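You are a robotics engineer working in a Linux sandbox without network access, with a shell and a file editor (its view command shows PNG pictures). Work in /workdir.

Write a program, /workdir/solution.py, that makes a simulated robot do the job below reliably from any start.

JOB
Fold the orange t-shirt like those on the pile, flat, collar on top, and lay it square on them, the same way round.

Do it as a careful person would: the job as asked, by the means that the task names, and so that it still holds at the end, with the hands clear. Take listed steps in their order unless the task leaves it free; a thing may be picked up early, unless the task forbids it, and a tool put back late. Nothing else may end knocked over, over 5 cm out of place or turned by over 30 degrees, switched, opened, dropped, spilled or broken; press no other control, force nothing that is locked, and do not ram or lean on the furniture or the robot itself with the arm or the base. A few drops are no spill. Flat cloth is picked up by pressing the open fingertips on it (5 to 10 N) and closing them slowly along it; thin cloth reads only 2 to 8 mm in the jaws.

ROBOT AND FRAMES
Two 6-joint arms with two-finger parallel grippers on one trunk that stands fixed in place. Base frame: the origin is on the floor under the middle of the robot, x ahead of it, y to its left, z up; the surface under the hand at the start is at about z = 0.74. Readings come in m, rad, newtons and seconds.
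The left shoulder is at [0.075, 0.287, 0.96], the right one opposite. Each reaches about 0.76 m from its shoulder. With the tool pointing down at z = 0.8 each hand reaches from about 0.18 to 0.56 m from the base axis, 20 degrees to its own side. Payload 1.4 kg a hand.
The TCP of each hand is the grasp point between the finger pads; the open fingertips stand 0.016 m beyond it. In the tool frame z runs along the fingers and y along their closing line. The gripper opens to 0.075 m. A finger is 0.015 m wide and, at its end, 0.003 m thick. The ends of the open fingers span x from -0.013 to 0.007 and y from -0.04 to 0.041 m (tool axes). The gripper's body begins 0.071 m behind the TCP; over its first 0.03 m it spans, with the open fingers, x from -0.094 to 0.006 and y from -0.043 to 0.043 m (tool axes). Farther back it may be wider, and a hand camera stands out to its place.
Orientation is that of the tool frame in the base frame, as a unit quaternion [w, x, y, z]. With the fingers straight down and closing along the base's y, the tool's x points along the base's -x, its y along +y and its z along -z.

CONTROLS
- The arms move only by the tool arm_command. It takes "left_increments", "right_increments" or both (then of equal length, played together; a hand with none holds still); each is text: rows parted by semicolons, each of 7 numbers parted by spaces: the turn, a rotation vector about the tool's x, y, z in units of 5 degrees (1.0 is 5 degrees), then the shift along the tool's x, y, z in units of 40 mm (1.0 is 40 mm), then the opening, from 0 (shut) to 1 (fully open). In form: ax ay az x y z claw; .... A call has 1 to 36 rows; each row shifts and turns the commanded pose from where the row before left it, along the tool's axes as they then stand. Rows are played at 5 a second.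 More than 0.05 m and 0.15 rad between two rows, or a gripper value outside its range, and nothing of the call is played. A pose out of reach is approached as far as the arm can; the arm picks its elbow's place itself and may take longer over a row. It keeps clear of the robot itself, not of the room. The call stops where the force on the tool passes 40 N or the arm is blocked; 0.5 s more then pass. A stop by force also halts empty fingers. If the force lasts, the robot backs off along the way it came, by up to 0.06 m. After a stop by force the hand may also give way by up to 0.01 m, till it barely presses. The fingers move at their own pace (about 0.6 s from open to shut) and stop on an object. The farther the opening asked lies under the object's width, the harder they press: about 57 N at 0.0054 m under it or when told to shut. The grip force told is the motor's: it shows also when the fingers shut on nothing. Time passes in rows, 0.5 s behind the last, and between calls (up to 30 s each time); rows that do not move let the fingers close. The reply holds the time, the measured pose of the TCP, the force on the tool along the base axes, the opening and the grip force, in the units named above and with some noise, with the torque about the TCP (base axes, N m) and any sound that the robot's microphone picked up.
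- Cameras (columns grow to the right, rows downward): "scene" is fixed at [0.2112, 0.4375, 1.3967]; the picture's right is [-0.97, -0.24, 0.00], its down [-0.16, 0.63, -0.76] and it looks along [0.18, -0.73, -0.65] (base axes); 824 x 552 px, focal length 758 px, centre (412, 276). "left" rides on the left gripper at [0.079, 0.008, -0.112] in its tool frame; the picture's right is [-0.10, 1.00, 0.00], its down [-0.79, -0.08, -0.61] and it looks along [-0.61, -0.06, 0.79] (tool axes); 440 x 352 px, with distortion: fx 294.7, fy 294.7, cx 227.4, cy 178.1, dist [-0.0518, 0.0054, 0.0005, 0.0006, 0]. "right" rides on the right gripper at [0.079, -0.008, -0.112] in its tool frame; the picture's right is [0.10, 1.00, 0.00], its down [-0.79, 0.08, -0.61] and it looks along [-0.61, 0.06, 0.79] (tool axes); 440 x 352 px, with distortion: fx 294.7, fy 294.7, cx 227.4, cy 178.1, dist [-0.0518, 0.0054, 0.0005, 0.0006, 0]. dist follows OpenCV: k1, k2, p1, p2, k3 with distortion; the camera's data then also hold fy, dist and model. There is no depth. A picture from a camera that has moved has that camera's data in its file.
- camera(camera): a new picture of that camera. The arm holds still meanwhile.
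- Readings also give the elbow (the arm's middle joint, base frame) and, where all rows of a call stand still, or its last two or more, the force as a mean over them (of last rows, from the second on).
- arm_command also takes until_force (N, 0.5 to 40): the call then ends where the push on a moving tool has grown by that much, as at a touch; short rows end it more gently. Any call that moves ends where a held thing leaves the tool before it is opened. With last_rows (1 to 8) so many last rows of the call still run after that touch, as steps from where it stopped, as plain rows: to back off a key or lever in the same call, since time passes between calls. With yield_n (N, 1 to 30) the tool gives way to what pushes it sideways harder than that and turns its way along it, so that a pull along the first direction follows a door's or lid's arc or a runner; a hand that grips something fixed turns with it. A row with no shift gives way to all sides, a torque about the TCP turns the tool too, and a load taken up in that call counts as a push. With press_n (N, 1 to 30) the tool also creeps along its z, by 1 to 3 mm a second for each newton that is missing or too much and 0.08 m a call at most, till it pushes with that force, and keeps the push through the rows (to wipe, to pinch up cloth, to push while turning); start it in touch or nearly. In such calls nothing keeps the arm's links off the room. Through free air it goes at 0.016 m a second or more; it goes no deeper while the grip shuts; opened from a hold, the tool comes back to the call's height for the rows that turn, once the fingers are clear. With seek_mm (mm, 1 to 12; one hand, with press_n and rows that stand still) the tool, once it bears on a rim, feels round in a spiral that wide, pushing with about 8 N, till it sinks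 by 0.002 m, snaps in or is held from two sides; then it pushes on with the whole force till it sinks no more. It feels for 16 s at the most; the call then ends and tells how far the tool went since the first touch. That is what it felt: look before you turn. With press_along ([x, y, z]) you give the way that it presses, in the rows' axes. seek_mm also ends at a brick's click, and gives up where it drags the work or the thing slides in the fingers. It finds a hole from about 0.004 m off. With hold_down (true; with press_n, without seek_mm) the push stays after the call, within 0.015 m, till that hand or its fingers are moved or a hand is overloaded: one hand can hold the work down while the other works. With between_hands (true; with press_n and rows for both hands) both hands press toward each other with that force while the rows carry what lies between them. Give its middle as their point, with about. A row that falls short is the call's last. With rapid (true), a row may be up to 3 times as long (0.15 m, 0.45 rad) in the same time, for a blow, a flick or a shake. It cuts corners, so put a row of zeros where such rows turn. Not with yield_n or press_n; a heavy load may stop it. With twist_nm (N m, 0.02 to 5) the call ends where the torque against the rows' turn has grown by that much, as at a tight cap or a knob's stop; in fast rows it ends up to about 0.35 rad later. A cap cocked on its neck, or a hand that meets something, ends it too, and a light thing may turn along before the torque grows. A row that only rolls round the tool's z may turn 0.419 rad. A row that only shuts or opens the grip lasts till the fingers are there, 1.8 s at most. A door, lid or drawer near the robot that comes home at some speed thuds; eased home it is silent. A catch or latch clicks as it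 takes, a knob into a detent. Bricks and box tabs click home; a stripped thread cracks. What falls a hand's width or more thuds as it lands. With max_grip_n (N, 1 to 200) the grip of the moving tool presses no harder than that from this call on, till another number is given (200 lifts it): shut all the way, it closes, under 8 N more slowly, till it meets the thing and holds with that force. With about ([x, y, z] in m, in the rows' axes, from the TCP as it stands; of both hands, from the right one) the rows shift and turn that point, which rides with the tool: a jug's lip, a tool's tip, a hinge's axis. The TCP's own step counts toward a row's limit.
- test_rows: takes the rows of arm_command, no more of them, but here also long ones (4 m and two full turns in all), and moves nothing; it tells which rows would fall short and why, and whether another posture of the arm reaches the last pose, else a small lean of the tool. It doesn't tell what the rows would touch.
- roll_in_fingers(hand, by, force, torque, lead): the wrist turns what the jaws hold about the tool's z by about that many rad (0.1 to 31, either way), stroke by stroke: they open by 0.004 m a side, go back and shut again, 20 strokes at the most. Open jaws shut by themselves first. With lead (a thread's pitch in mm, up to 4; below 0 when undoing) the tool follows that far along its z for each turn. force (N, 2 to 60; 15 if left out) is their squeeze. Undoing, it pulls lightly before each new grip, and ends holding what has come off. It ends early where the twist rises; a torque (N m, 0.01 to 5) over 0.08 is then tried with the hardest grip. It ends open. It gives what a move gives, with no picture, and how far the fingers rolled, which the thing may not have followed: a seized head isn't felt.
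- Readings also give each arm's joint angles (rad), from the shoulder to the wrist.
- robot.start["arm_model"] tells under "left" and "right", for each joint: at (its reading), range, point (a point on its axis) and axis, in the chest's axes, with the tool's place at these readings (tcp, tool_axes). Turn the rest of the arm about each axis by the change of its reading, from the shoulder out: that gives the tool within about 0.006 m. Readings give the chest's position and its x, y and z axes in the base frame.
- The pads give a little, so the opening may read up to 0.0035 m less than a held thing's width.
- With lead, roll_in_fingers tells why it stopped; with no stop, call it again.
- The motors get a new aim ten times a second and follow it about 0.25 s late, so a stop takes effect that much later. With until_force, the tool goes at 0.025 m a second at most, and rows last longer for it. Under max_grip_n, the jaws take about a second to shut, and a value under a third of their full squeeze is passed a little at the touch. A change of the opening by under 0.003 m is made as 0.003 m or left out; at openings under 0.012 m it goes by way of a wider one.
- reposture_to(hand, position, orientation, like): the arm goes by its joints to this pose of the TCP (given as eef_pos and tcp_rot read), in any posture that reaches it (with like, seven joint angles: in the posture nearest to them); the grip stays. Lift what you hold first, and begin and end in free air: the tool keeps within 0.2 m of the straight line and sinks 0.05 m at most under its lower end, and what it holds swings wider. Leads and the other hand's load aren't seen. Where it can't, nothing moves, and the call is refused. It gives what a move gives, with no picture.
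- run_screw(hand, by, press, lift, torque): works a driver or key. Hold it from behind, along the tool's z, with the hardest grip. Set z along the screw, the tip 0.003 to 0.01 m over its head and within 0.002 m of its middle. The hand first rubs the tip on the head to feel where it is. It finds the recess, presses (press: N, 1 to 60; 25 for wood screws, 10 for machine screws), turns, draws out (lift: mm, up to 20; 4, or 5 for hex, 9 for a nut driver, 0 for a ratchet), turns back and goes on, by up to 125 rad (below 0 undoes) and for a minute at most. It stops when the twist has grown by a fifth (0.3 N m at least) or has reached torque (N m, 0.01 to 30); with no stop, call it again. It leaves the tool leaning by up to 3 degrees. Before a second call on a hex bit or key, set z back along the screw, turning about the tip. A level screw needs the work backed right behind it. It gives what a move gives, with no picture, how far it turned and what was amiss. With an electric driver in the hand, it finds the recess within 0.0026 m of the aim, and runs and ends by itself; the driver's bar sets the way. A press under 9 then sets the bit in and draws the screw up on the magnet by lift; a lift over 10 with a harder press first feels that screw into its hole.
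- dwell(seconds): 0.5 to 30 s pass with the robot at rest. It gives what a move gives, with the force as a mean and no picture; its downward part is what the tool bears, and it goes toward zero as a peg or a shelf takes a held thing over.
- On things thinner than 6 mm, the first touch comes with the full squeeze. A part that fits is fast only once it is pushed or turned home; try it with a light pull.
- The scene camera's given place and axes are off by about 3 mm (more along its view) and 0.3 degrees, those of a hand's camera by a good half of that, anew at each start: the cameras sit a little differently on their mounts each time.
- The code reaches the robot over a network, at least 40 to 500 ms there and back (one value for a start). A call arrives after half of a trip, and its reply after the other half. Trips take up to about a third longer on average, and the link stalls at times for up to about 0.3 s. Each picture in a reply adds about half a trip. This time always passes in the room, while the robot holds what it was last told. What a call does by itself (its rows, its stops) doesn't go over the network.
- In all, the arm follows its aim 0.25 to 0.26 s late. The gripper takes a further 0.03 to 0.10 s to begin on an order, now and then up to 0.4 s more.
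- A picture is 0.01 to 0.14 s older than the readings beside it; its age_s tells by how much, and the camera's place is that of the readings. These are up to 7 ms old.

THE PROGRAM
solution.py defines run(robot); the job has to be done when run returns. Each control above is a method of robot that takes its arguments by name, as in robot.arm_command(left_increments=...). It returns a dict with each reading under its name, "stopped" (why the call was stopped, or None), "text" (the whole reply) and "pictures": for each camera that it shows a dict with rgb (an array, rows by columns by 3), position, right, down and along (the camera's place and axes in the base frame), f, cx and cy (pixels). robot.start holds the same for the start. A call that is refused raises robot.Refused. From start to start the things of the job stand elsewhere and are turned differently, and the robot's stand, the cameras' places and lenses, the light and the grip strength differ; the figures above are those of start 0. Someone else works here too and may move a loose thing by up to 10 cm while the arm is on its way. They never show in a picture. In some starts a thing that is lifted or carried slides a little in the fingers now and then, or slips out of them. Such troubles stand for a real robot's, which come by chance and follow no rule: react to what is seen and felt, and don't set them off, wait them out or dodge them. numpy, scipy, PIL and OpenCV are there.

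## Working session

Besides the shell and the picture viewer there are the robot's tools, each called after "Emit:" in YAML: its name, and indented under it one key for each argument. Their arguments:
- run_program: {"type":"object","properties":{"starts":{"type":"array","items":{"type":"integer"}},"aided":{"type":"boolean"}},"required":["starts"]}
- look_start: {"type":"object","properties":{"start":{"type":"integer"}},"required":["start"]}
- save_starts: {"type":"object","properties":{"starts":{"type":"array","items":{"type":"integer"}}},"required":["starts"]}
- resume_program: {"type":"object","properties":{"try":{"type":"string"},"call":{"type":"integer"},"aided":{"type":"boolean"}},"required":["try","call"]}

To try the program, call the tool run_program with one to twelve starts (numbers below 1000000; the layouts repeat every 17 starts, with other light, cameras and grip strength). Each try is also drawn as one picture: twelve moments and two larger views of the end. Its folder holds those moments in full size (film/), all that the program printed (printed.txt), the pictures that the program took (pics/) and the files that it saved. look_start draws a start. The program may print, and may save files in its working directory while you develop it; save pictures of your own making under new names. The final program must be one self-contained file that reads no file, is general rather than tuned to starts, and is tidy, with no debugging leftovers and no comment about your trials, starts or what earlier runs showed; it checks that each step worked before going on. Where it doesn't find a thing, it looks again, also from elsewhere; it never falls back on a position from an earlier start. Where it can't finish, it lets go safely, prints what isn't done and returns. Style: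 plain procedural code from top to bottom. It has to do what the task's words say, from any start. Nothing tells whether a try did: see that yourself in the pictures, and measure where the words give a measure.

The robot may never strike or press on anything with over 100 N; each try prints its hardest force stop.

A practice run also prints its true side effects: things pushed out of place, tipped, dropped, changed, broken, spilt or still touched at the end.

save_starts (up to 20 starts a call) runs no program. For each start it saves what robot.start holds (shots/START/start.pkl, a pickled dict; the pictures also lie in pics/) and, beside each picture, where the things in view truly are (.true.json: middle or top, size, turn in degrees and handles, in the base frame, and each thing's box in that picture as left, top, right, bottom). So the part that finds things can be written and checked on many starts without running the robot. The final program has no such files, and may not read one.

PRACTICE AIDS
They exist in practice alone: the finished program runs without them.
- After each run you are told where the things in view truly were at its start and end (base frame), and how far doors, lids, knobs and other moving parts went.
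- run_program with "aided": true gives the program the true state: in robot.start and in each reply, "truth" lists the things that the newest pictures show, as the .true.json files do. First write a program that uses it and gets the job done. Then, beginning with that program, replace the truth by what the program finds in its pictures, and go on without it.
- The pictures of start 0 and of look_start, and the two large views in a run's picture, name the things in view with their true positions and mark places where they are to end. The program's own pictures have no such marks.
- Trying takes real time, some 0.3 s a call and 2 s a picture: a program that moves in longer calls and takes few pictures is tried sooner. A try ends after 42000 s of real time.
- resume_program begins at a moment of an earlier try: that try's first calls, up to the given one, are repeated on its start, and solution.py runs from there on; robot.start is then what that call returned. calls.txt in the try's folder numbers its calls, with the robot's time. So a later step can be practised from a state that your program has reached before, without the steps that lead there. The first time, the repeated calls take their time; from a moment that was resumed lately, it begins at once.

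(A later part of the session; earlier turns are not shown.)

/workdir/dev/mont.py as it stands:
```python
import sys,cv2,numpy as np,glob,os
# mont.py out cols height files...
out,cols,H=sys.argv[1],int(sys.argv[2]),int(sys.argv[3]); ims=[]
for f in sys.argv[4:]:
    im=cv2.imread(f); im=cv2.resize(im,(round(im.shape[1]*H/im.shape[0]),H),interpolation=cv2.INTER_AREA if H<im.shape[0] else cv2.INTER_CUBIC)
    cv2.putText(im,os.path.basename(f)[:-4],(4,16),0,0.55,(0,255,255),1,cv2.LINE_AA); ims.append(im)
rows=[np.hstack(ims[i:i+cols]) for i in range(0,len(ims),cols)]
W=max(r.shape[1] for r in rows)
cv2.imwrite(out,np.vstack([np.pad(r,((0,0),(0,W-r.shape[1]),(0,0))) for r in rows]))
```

View /tmp/m.png

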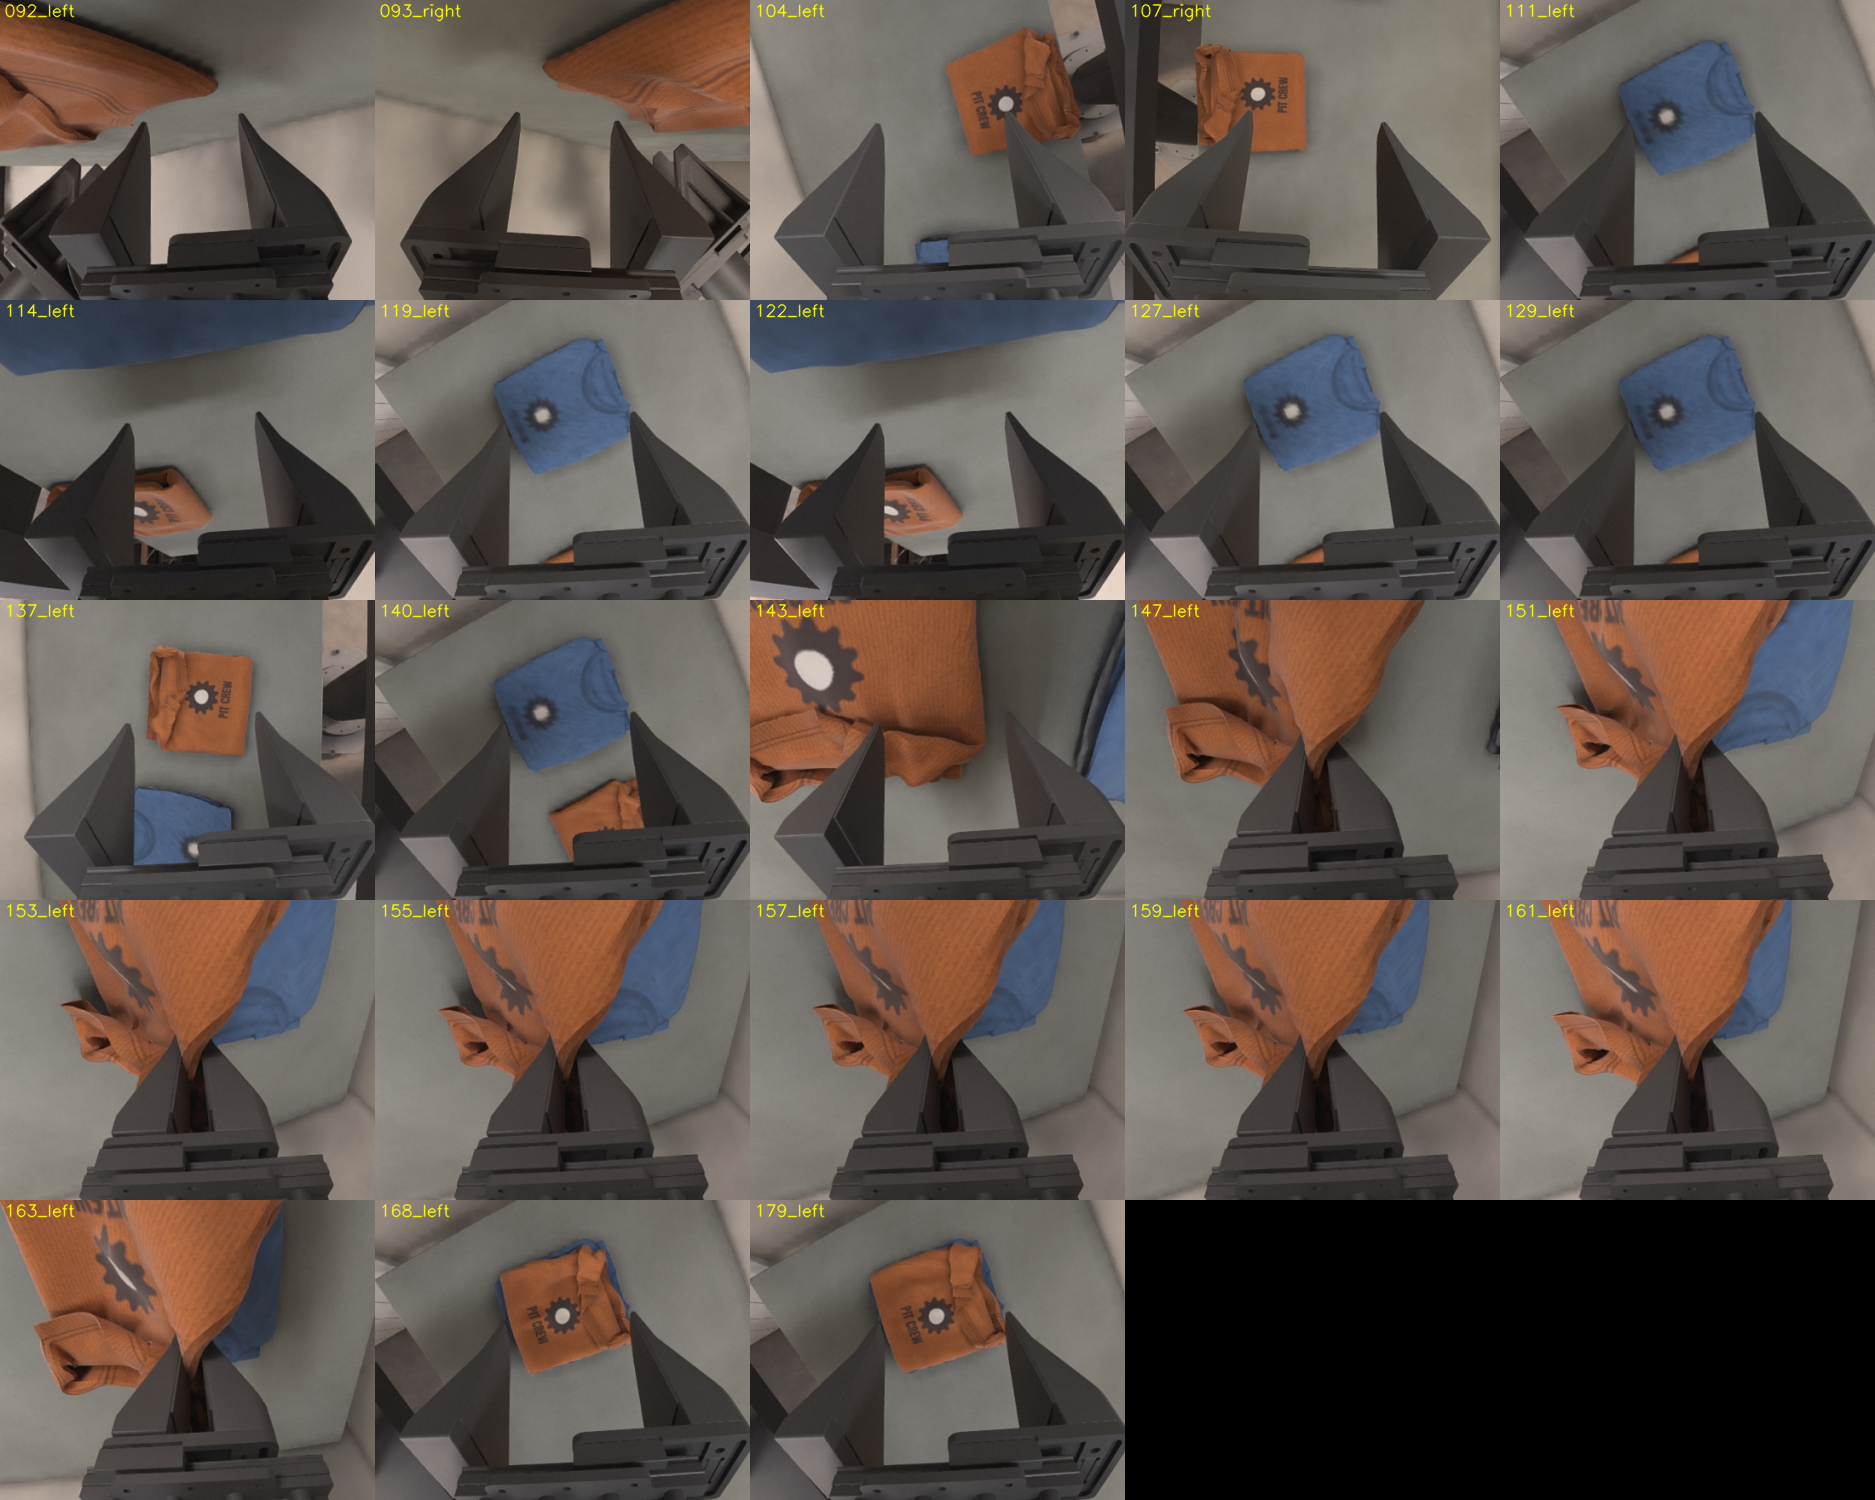

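```bash
cd /workdir/dev; cat src/d_job.py
```

```text
# ---------------------------------------------------------------- finding the shirt and the pile

WORK_VIEWS = np.array([(0.45, -0.03), (0.39, -0.1), (0.48, 0.05)])
PILE_VIEWS = np.array([(0.43, 0.4), (0.33, 0.48), (0.52, 0.32), (0.45, 0.1)])


def find_shirt():
    """Find the flat shirt from high and low with both hands' cameras, and set the arms' readings right by it."""
    scene = make_view("scene", state["robot"].start["pictures"]["scene"])
    for target in WORK_VIEWS:
        views = []
        for hand in HANDS:
            park([OTHER[hand]])
            views.append(look_at(hand, target))
            travel({hand: (np.array([0.27, 0.07 * SIDE[hand], 0.96]), tool(0), OPEN)})
            views.append(take_view(hand))
        park()
        frame, _ = search(votes_for(views, orange, CLOTH), SHIRT, np.arange(-180, 180, 4))
        frame, offsets, misses = calibrate(views + [scene], frame)
        note("survey", frame, [round(share_on([miss]), 2) for miss in misses])  #D
        if min(share_on([miss]) for miss in misses[:-1]) > 0.5:
            state["offsets"] = offsets
            return {"form": "flat", "frame": frame, "outline": SHIRT}
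        scene = take_view("scene")
    raise Trouble("the orange t-shirt is not found lying flat")


def find_again(frame):
    """Tell how far the shirt, last seen at frame, has been folded, and where it lies."""
    for target in WORK_VIEWS:
        views = look_with_both(target)
        votes = votes_for(views, orange, CLOTH)
        found = {form: search_form(votes, form, np.degrees(frame[2]) + np.arange(-24, 25, 3)) for form in FORMS}
        note("forms", np.array([area for _, area in found.values()]))  #D
        form = max(found, key=lambda name: found[name][1])
        shirt = fit_form(views, form, np.r_[found[form][0][:3], frame[3]])
        if shirt["match"] > 0.45:
            shirt["frame"][2] += np.pi * (form == "folded")
            return shirt
    raise Trouble("the shirt is out of shape")


def print_share(view, colour, frame, height):
    """How much of the place where a folded shirt has its print, toward the fold, is not of the shirt's colour."""
    spots = placed(np.mgrid[-0.065:-0.012:0.005, -0.015:0.016:0.005].reshape(2, -1).T, frame)
    found, shown = colour_at(view, colour, spots, height)
    return np.mean(shown & ~found)


def find_folded(colour, targets, near, raised_at):
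    """Look down on one target after the other for a folded shirt, and once more if it lies not so near to the target.

    raised_at(place) tells how far above the table it would lie there. Returns None if it is not found.
    """
    for target in targets:
        for again in (False, True):
            view = look_at("left", target)
            frame, area = search_form(votes_for([view], colour, TABLE + 0.03), "folded", np.arange(-90, 90, 4))
            if area < 0.005 or again or np.linalg.norm(frame[:2] - target) < near:
                break
            target = frame[:2]
        if area > 0.02:
            raised = raised_at(frame[:2])
            fits = [fit_form([view], "folded", frame + [0, 0, k * np.pi / 2, 0], colour, raised) for k in range(4)]
            shares = [print_share(view, colour, fit["frame"], TABLE + 0.02 + raised) for fit in fits]
            found = fits[np.argmax(shares)]
            found["frame"][2] = wrapped(found["frame"][2])
            note("folded", found["frame"], round(found["match"], 2), np.array(shares))  #D
            if found["match"] > 0.35 and max(shares) > 0.15:
                return found | {"seen at": target}
    return None


def find_pile():
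    targets = [state["pile"]["seen at"], *PILE_VIEWS] if "pile" in state else PILE_VIEWS
    pile = find_folded(blue, targets, 0.025, lambda place: PILE_TOP - TABLE - 0.02)
    if pile is None:
        raise Trouble("the pile is not found")
    state["pile"] = pile | {"dragged": 0.0}
    return state["pile"]


def find_folded_shirt(target):
    def raised_at(place):
        return (PILE_TOP - TABLE) * (np.linalg.norm(place - state["pile"]["frame"][:2]) < 0.12)

    shirt = find_folded(orange, [target, WORK_VIEWS[2], state["pile"]["seen at"]], 0.1, raised_at)
    if shirt is None:
        raise Trouble("the shirt is not found neatly folded")
    return shirt


def check_place(view, thing, least):
    """Make sure that a folded shirt still fills its place in the view, and nothing else of its colour shows."""
    votes = votes_for([view], thing["colour"], TABLE + 0.012 + thing["raised"])
    inside = (np.abs(within(GRID, thing["frame"])) < thing["outline"][2]).all(-1) & (votes != 0)
    note("place", (np.sum(inside & (votes > 0)) + 10) / (np.sum(inside | (votes > 0)) + 10))  #D
    if np.sum(inside & (votes > 0)) + 10 < least * (np.sum(inside | (votes > 0)) + 10):
        raise Trouble("a shirt is no longer where it was seen")


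# ---------------------------------------------------------------- folding

# Places (along, across) by which a side can be taken, the best first.
HEM_HOLDS = [(0.014, 0.158), (0.026, 0.158), (0.038, 0.158), (0.05, 0.158)]
SLEEVE_HOLDS = [(0.376, 0.251), (0.345, 0.233), (0.4, 0.222), (0.315, 0.214), (0.42, 0.188)]


def choose_hold(hand, holds, frame, side, lean):
    """The first of these places that the hand can reach, and the pinch for it."""
    for along, across in holds:
        wish = placed([along, side * across], frame), np.degrees(frame[2]) - 90 * side
        with suppress(Trouble):
            return (along, across), plan_pinches({hand: wish}, 0.045, lean)[hand]
    raise Trouble(f"the shirt is out of the {hand} hand's reach")


def fold_side(shirt, side, goal, half_width):
    """Take a side by hem corner and cuff, draw the shirt to the goal frame, and lay that side over.

    The second side makes up for what the first lacks in width. A cuff that reads thin is held nearer to its edge.
    """
    far, near = HANDS[::side]
    frame, yaw = shirt["frame"], np.degrees(goal[2])
    held, grasps, widths = {}, {}, dict.fromkeys(HANDS, half_width)
    if shirt["form"] == "half":
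        widths[far] += np.clip(half_width - 0.004 - shirt["outline"][1:3, 1].mean(), -0.012, 0.012)
    held[far], grasps[far] = choose_hold(far, SLEEVE_HOLDS, frame, side, 0.5)

    def arc(hand, share, at=goal, taut=0.0):
        along, across = held[hand]
        radius, angle = across - widths[hand] - 0.0025 + TAPER[side] * (0.45 - along), np.pi * share
        inward = radius * (1 - np.cos(angle) - taut)
        landing = 0.012 if hand == near else 0.014 + 0.006 * (side < 0)
        height = TABLE + 0.008 + (landing - 0.008) * share + (0.9 if hand == near else 0.8) * radius * np.sin(angle)
        axes = grasps[hand]["axes"] if hand == far else tool(yaw, 22, yaw + 90 * side)
        return np.r_[placed([along + TAPER[side] * inward, side * (across - inward)], at), height], axes, 0.0

    fixed = (20, 20, 20)
    waiting = np.r_[placed([0.33, 0], frame)[0], 0.4 * side, 0.86], tool(0, 25), 0.045
    corner = np.r_[placed([0.014, 0.18 * side], frame), TABLE + 0.04]
    past_stand = np.maximum(corner, [0.215, -1, 0]), tool(yaw, -28), 0.045
    ready = poses_for({near: (past_stand[0] + 0.04 * UP, *past_stand[1:])}) | poses_for({far: waiting})
    travel(ready)
    move(plan({near: [past_stand] * 2}))
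    settle(near, shirt)
    held[near], grasps[near] = choose_hold(near, HEM_HOLDS[min(state["repeats"] // 2, 2):], frame, side, 3.5)
    move({near: hover(grasps[near])})
    pinch({near: grasps[near]}, 0.006)
    aside = poses_for({near: arc(near, 0.08, frame), far: goal_over(grasps[far], 0.026)}, {far: fixed})[near]
    above = poses_for({far: goal_over(grasps[far], 0.07)})[far]
    move({near: [pinch_pose(grasps[near], TABLE + 0.01, 0.0), aside],
          far: [ready[far]] * 2 + [above] + hover(grasps[far])})
    check_hold([near])
    settle(far, shirt)
    pinch({far: grasps[far]}, back=0.005)
    if gap_of(far) < 0.00175:
        held[far] = np.add(held[far], [0, 0.006])
    if np.any(goal != frame):
        taut = {near: 0.08, far: 0.145}
        move(plan({hand: [arc(hand, 0.1, frame)] + [arc(hand, 0.2, frame + f * (goal - frame), f * taut[hand])
                                                    for f in np.linspace(0, 1, 6)] for hand in held}), 0.03)
        check_hold(HANDS)
        show()  #D
        shares = np.linspace(0.3, 1, 7)
    else:
        shares = np.linspace(0, 1, 9)[1:]
    move(plan({hand: [arc(hand, share) for share in shares] for hand in held}), 0.035)
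    for hand in held:
        make_up_lag(hand)
    move(plan({hand: brush_off(*arc(hand, 1)[:2], heading(yaw - 90 * side)) for hand in held}))


def work_frame(frame):
    """Where the flat shirt is drawn to, as far as a pull on its left side can: straight ahead and near."""
    if frame[1] + 0.3 * frame[2] > -0.02:
        return frame
    nearest = placed(SHIRT[[0, -1]], frame)[:, 0].min()
    sideways = -frame[1]
    along = np.clip(max(0.225, nearest - 0.012) - frame[0], -0.6 * max(sideways, 0), 0.2 * max(sideways, 0))
    return np.array([frame[0] + along, 0, 0, frame[3]])


def fold_in_half(shirt):
    """Take the shoulders and roll the upper half low over the lower one, so that the sleeves stay inside.

    A hand that finds its shoulder farther off than thought leans more; one that has missed it reaches farther in. The
    upper half is laid a little to the left, as drawing the shirt on to the pile will shift it back.
    """
    frame, yaw = shirt["frame"], np.degrees(shirt["frame"][2])
    depths = {hand: (0.032, 0.05, 0.058, 0.028)[state["misses"].count(hand) % 4] for hand in HANDS}
    held = {hand: shirt["outline"][corner] - [0.018, depths[hand] * SIDE[hand]] for hand, corner in zip(HANDS, (2, -3))}
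    wishes = {hand: (placed(held[hand], frame), yaw + 180 + 45 * SIDE[hand]) for hand in HANDS}
    start, end, aside = held["left"][0], 0.05, shirt["outline"][-1, 1] - shirt["outline"][-3, 1] + 0.008
    way = [(start - 0.002, 0.02, 0), (start - 0.015, 0.05, 0.05), (start - 0.05, 0.075, 0.2), (start - 0.1, 0.085, 0.4),
           (start - 0.155, 0.085, 0.6), (start - 0.21, 0.085, 0.8), (start - 0.26, 0.085, 0.9),
           (end + 0.1, 0.075, 1), (end + 0.05, 0.06, 1), (end + 0.015, 0.04, 1), (end, 0.02, 1)]

    def goal(hand, along, height, turned):
        across = held[hand][1] + 0.004 * SIDE[hand] * min(1, 3 * turned) + aside * turned
        axes = tool(yaw - SIDE[hand] * (45 + 90 * turned), 40 - 25 * turned)
        return np.r_[placed([along, across], frame), TABLE + height], axes, 0.0

    def within_reach():
        return plan_pinches(wishes, 0.055, 2 * bool(state["misses"]), (2, 8, 0.5))

    grasps = within_reach()
    travel(poses_for({hand: goal_over(grasps[hand], 0.07) for hand in HANDS}))
    for _ in range(2):
        move({hand: hover(grasps[hand], 0.032) for hand in HANDS})
        for hand in HANDS:
            settle(hand, shirt, 0.012)
        if min(state["local"][hand][0] for hand in HANDS) > -0.004:
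            break
        grasps = within_reach()
    pinch(grasps, 0.009, 0.014)
    move({hand: [pinch_pose(grasps[hand], TABLE, 0.0)] for hand in HANDS})
    paths = plan({hand: [goal(hand, *point) for point in way]
                  + brush_off(*goal(hand, *way[-1])[:2], heading(yaw + 180 - 60 * SIDE[hand]))
                  for hand in HANDS}, smooth=4)
    move({hand: path[:len(way)] for hand, path in paths.items()}, 0.035)
    for hand in HANDS:
        make_up_lag(hand)
    move({hand: path[len(way):] for hand, path in paths.items()})


# ---------------------------------------------------------------- moving the folded shirt

HEM_RANGE = 0.168, 0.225
UPRIGHT = {"left": (8, 4, 1)}


def slide(way, surface, lengthwise):
    """Press the left hand's open fingertips on the shirt, and lead them through (x, y, turn in rad) points.

    As far as the wrist allows, the fingertips stand side by side across the shirt, clear of its collar.
    """
    way = np.array(way)
    rolls = way[:, 2] - np.radians([bearing(point[:2] - shoulder("left")[:2]) for point in way])
    easiest, slack = -(rolls.max() + rolls.min()) / 2, max(0.0, 1.7 - np.ptp(rolls) / 2)
    yaws = np.degrees(way[:, 2] + easiest + np.clip(wrapped(2 * (lengthwise - easiest)) / 2, -slack, slack))

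    def goal(k, height):
        return np.r_[way[k, :2], surface + height], tool(yaws[k]), OPEN

    travel(poses_for({"left": goal(0, 0.11)}))
    move(plan({"left": [goal(0, 0.06)] * 2}, UPRIGHT))
    make_up_lag("left")
    move(plan({"left": [goal(0, height) for height in (0.04, 0.02, 0.008, 0.002)]}, UPRIGHT))
    move(plan({"left": [goal(k, 0.002) for k in range(1, len(way))]}, UPRIGHT), 0.025)
    move(plan({"left": [goal(-1, height) for height in (0.05, 0.11)]}, UPRIGHT))


def slide_strip(frame, farthest):
    """Slide the shirt lengthwise by its leading part, till both its hem and its shoulders are within reach."""
    far = np.clip(frame[0], HEM_RANGE[0] + 0.02, farthest - 0.011) - frame[0]
    start = placed([0.3 if far > 0 else 0.14, 0], frame)
    shift = (far + 0.008 * np.sign(far)) * heading(np.degrees(frame[2]))[:2]
    slide([np.r_[start + share * shift, 0] for share in (0, 0.5, 1)], TABLE - 0.002, frame[2])


def slide_folded(frame, goal, firmer):
    """Slide and turn the folded shirt on the table; a large turn is made where the table has room for it.

    The lower half lags in a turn, so the hand turns too far and comes back with the upper half.
    """
    angle = wrapped(goal[2] - frame[2])
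    beyond = angle + np.clip(angle, -0.16, 0.16)
    points = [np.r_[frame[:2], 0], np.r_[goal[:2], beyond], np.r_[goal[:2], angle + 0.2 * (beyond - angle)]]
    if abs(angle) > np.pi / 4:
        points.insert(1, np.array([0.42, 0.02, beyond]))
    way = [points[0]]
        count = int(max(np.linalg.norm(b[:2] - a[:2]) / 0.025, abs(b[2] - a[2]) / 0.14)) + 1
        way += list(np.linspace(a, b, count + 1)[1:])
    slide(way, TABLE - 0.003 - firmer, frame[2])


def even_up(pile, side, uppermost, stroke=0.025):
    """Nudge a side of the pile with leaning fingers, till its top shirt no longer hangs over there.

    On the right, cloth would catch on an overhang; on the left, there is one where the top shirt has been dragged.
    """
    yaw, start = np.degrees(pile["frame"][2]), 0.035 + pile["dragged"]
    axes, lowest, match = (tool(yaw + 90, 8), 0.018, 0.15) if side > 0 else (tool(yaw - 93, 20), 0.008, 0.45)

    def goal(beyond, height):
        return np.r_[placed([0, side * (pile["outline"][1, 1] + beyond)], pile["frame"]), TABLE + height], axes, OPEN

    goals = [goal(start, height) for height in (0.13, 0.06, lowest)] + [goal(0.035 - 0.1 * pile["dragged"], lowest)]
    high, over, low, close = plan({"left": goals}, UPRIGHT)["left"]
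    travel({"left": high})
    move({"left": [over] * 2})
    check_place(take_view("left"), uppermost, match)
    piles("before")  #D
    make_up_lag("left")
    move({"left": [low] + [(close[0] + stroke * heading(yaw - 90 * side), *close[1:])] * 2}, 0.008)
    note("even", within(tip_of(true_pose("left")), pile["frame"]), tip_of(true_pose("left"))[2] - TABLE, pile["outline"][1, 1])  #D
    if side > 0: take_view("left"); piles("pushed")  #D
    move({"left": [low, over, high]})
    pile["dragged"] = 0.0


def left_lying(shirt):
    """Whether a layer still shows on the table where the shirt's left edge has been picked up."""
    spots = np.mgrid[0.02:0.07:0.005, -0.032:-0.015:0.002].reshape(2, -1).T + shirt["outline"][1]
    found, _ = colour_at(take_view("left"), orange, placed(spots, shirt["frame"]), CLOTH)
    note("lying", found.mean())  #D
    return found.mean() > 0.5


def overhangs(pile):
    """How far the held shirt has dragged the pile's top shirt along, and how far it still hangs over the pile."""
    view, half, steps = take_view("left"), pile["outline"][1, 1], np.arange(-0.035, 0.055, 0.0005)

    def edge_beyond(side, votes):
        spots = np.stack(np.meshgrid(np.arange(0, 0.051, 0.01), side * (half + steps), indexing="ij"), -1)
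        where, shown = pixels_of(view, np.dstack([placed(spots, pile["frame"]), np.full(spots.shape[:2], PILE_TOP)]))
        return np.median(steps[(votes[where] * shown).cumsum(1).argmax(1)])

    held = orange(view["rgb"])
    dragged = edge_beyond(1, np.where(blue(view["rgb"]), 1, held - 1)) + 0.005
    hanging = edge_beyond(-1, 2 * held - 1) - 0.011
    note("off", "slide", round(dragged, 3), "hang", round(hanging, 3)); tell("s30", None)  #D
    return dragged, hanging


def climb(path, retreat, pile):
    """Raise the held shirt along the pile's side; if it catches there and takes the top shirt along, back off first."""
    for _ in range(2):
        move({"left": path[:1]}, 0.007)
        at_rest = overhangs(pile)[0]
        for pose in path[1:]:
            move({"left": [pose]}, 0.007)
            if overhangs(pile)[0] > at_rest + 0.007:
                break
        else:
            return
        move({"left": retreat}, 0.012)
    move({"left": path}, 0.007)


def draw_on_pile(shirt, pile):
    """Pinch the edge that faces the pile, draw the shirt steeply up on to the pile and lay it down about its far edge.

    Hanging free, the shirt would fall open. The pinch is deep enough to hold the far side's sleeve too. It lies toward
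    the collar, or the hem's corner would get tucked under; so the shirt trails the hand a little aslant. It is set
    right only once it lies nearly flat, when it no longer drags the shirt under it.
    """
    frame, place, half = shirt["frame"], pile["frame"], shirt["outline"][1, 1]
    yaw, repeats = np.degrees(place[2]), min(state["repeats"], 2)
    held = np.array([0.02, half - 0.064 + 0.004 * repeats])
    grasp = plan_pinches({"left": (placed(held, frame), np.degrees(frame[2]) - 90)}, OPEN, 4)["left"]
    start, radius = within(grasp["spot"], place), half + held[1] + 0.01
    line = held[0] - 0.015 - 0.025 * wrapped(frame[2] - place[2])

    def goal(across, height, lean=0):
        along = np.interp(across, [start[1] + 0.015, start[1] + 0.08, 0, 0.07], [start[0], line, line, held[0] - 0.001])
        return np.r_[placed([along, across], place), TABLE + height], tool(yaw, lean, yaw + 90), 0.0

    rise = [(-0.079, -0.015), (-0.07, -0.002), (-0.064, 0.006), (-0.058, 0.014), (-0.051, 0.021), (-0.037, 0.021)]
    retreat = [(-0.1, -0.012), (-0.115, -0.02)]
    way = [(start[1] - 0.01, 0.045), (start[1] - 0.01, 0.08), (start[1] + 0.005, 0.115, 6),
           (-0.17, radius - 0.036, 12), (-0.097, radius - 0.023, 15)]
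    way += [(across, radius + height, 15) for across, height in rise + retreat]
    firm = {"left": (4, 1, 1)}
    path = plan({"left": [goal(*point) for point in way]}, firm)["left"]
    travel(poses_for({"left": goal_over(grasp, 0.11)}))
    move({"left": hover(grasp, 0.05)})
    view = take_view("left")
    piles("after"); tell("start", None)  #D
    check_place(view, shirt, 0.68)
    check_place(view, pile, 0.45)
    pinch({"left": grasp}, 0.065 * np.sum((grasp["spot"] - shoulder("left")[:2]) ** 2) - 0.004)
    move({"left": [pinch_pose(grasp, TABLE + 0.015, 0.0)] + path[:2] + path[1:2]}, 0.02)
    note("gap", gap_of("left"))  #D
    if gap_of("left") < 0.0055 - 0.001 * repeats or left_lying(shirt):
        move({"left": [path[0]] + [pinch_pose(grasp, TABLE + 0.015, gap) for gap in (0.0, 0.05, 0.05)]}, 0.02)
        raise Trouble("the left hand has not got all layers of the shirt")
    move({"left": path[2:5]}, 0.012)
    climb(path[5:-2], path[-2:], pile)
    check_hold(["left"])

    def lay(slope, drawn, lean=0):
        out, height = radius * heading(slope)[:2]
        return goal(drawn - half + out, 0.045 + height, lean)

    move(plan({"left": [lay(53, -0.007, 14), lay(48, -0.01, 11), lay(40, -0.008, 6), lay(30, -0.003)]}, firm), 0.006)
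    pile["dragged"], hanging = np.maximum(overhangs(pile), 0)
    farther = min(0.6 * min(hanging, 0.03) + max(0.75 * pile["dragged"], pile["dragged"] - 0.005), 0.05)
    down = [lay(18, 0.002 + 0.5 * farther), lay(8, 0.003 + farther), lay(2, 0.003 + farther)]
    move(plan({"left": down}, firm), 0.006)
    tip, axes, _ = down[-1]
    away = [(tip + 0.028 * heading(yaw + 90) + high * UP, axes, 0.06) for high in (0.004, 0.007, 0.03, 0.08)]
    move(plan({"left": away}, firm), 0.03)


def pat_flat(shirt):
    """Press down the puffed fold, and the hump that the pinch has left, with the open fingertips."""
    frame, (length, width) = shirt["frame"], shirt["outline"][2]
    spots = [(0.025 - length, across, OPEN) for across in (-0.04, 0, 0.04)]
    spots += [(along, width - 0.045, 0.03) for along in (-0.015, 0.02, 0.055)]

    def goal(along, across, gap, height):
        return np.r_[placed([along, across], frame), PILE_TOP + height], tool(np.degrees(frame[2])), gap

    heights = 0.075, 0.04, 0.016, 0.004, 0.004, 0.035, 0.075
    travel(poses_for({"left": goal(*spots[0], 0.13)}))
    move(plan({"left": [goal(*spots[0], 0.08)] * 2}, UPRIGHT))
    make_up_lag("left")
    for spot in spots:
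        move(plan({"left": [goal(*spot, height) for height in heights]}, UPRIGHT))
        if spot in (spots[2], spots[4]): tell("top")  #D


# ---------------------------------------------------------------- the job

def offset_from(frame, goal):
    """How far a frame lies off a goal: along it, across it, and in degrees."""
    return np.r_[within(frame, goal), np.degrees(wrapped(frame[2] - goal[2]))]


def attempt(step, *arguments):
    """Do a step; if it fails, let go, so that the next look tells what is left to do."""
    try:
        step(*arguments)
        state.update(repeats=0, misses=[])
    except Trouble as trouble:
        print(f"Trying again: {trouble}.")
        state["repeats"] += 1
        let_go()


def fold(shirt, half_width):
    """Fold in the left side, the right side and the upper half; a look after each step tells which is next."""
    for _ in range(10):
        state["shirt"] = shirt  #D
        frame, farthest = shirt["frame"], HEM_RANGE[1] - 0.02 * (state["repeats"] > 1)
        if shirt["form"] == "flat":
            attempt(fold_side, shirt, 1, work_frame(frame), half_width)
        elif shirt["form"] == "half":
            attempt(fold_side, shirt, -1, frame, half_width)
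        elif not HEM_RANGE[0] < frame[0] < farthest:
            attempt(slide_strip, frame, farthest)
        else:
            attempt(fold_in_half, shirt)
        shirt = find_again(frame)
        show()  #D
        if shirt["form"] == "folded":
            return shirt
    raise Trouble("the folds keep failing")


def ready_pile():
    """Even up the pile's right side, a little farther each time, till its top shirt is seen to have given way."""
    pile = find_pile()
    for stroke in (0.02, 0.0235, 0.027):
        attempt(even_up, pile, -1, pile, stroke)
        if offset_from(find_pile()["frame"], pile["frame"])[1] > 0.004:
            break


def beside(pile, table):
    """The frame next to the pile from which the shirt is drawn on to it; table holds the x of its two edges."""
    frame = np.r_[placed([0, -0.28], pile["frame"]), pile["frame"][2:]]
    corners = placed(pile["outline"], frame)[:, 0]
    shift = max(0.0, table[0] - 0.025 - corners.min()) + min(0.0, table[1] - corners.max())
    return np.r_[placed([shift / np.cos(frame[2]), 0], frame), frame[2:]]


def lay_on_pile(shirt, table):
    """Slide the folded shirt beside the pile, the same way round, and draw it on to the pile."""
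    slides = 0
    for _ in range(10):
        state["shirt"] = shirt  #D
        pile = find_pile()
        goal = beside(pile, table)
        off = np.abs(offset_from(shirt["frame"], goal))
        note("stage", offset_from(shirt["frame"], goal))  #D
        if (off > np.array([0.02, 0.018, 5]) + min(slides, 2) * np.array([0.01, 0.004, 7])).any():
            attempt(slide_folded, shirt["frame"], goal, 0.002 * min(slides, 2))
            shirt, slides = find_folded_shirt(goal[:2]), slides + 1
        else:
            attempt(draw_on_pile, shirt, pile)
            shirt = find_folded_shirt(goal[:2] if state["repeats"] else pile["seen at"])
        if shirt["raised"]:
            tell("top", None)  #D
            return shirt
    raise Trouble("the shirt does not get on to the pile")


def check_square(shirt, pile):
    """Compare the shirt's edges, size and way round with those of the shirt under it."""
    along, across, degrees = offset_from(shirt["frame"], pile["frame"])
    note("off", "pile", offset_from(shirt["frame"], pile["frame"]), shirt["outline"][2] * 2); tell("end", None)  #D
    across = max(abs(across), abs(across - pile["dragged"]))
    larger = shirt["outline"][2] - pile["outline"][2]
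    worst = np.max([np.abs([along, across]) + np.abs(larger), 2 * np.abs(larger)])
    if worst > 0.025 or abs(degrees) > 12:
        raise Trouble(f"it is off by up to {100 * worst:.1f} cm and {abs(degrees):.0f} degrees")


def run(robot):
    begin(robot)
    undone = "the t-shirt is neither folded nor on the pile"
    try:
        shirt = find_shirt()
        reach = placed(SHIRT, shirt["frame"])[:, 0]
        table = reach.min() - 0.035, reach.max() + 0.07
        half_width = np.clip(find_pile()["outline"][1, 1] - 0.003, 0.096, 0.104)
        park()
        state.update(half_width=half_width, table=table)  #D
        shirt = fold(shirt, half_width)
        undone = "the folded t-shirt does not lie square on the pile"
        ready_pile()
        shirt = lay_on_pile(shirt, table)
        if state["pile"]["dragged"] > 0.018:
            attempt(even_up, state["pile"], 1, shirt)
            shirt = find_folded_shirt(state["pile"]["seen at"])
        pat_flat(shirt)
        check_square(find_folded_shirt(state["pile"]["seen at"]), state["pile"])
        print("The t-shirt lies folded on the pile.")
    except (Trouble, robot.Refused) as trouble:
        print(f"Not done: {undone} ({trouble}).")
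        with suppress(Trouble, robot.Refused):
            let_go()
```

```bash
cd /workdir/runs/159_start292; sed -n 78,110p calls.txt | cut -c1-220; ls film; cd pics; python3 /workdir/dev/mont.py /tmp/m.png 3 500 083_left.png 087_right.png 092_left.png 093_right.png 104_left.png 107_right.png
```

```text
78 162.9 s arm_command
79 167.7 s arm_command
80 174.4 s arm_command
81 174.6 s camera
82 177.9 s arm_command
83 181.0 s arm_command
84 181.2 s camera
85 185.1 s arm_command
86 189.6 s arm_command
87 189.8 s camera
88 192.4 s arm_command
89 193.7 s arm_command
90 193.9 s camera
91 196.9 s arm_command
92 198.6 s arm_command
93 200.8 s arm_command
94 201.1 s camera
95 203.8 s arm_command
96 205.1 s arm_command
97 205.3 s camera
98 208.5 s arm_command
99 210.2 s arm_command
100 212.4 s arm_command
101 212.6 s camera
102 213.9 s arm_command
103 214.1 s camera
104 217.4 s arm_command
105 218.7 s arm_command
106 220.3 s arm_command
107 226.6 s arm_command
108 228.2 s arm_command
109 231.2 s arm_command
110 231.3 s camera
00_0s.png
01_21s.png
02_43s.png
03_61s.png
04_83s.png
05_102s.png
06_122s.png
07_148s.png
08_185s.png
09_220s.png
10_272s.png
11_304s.png
```

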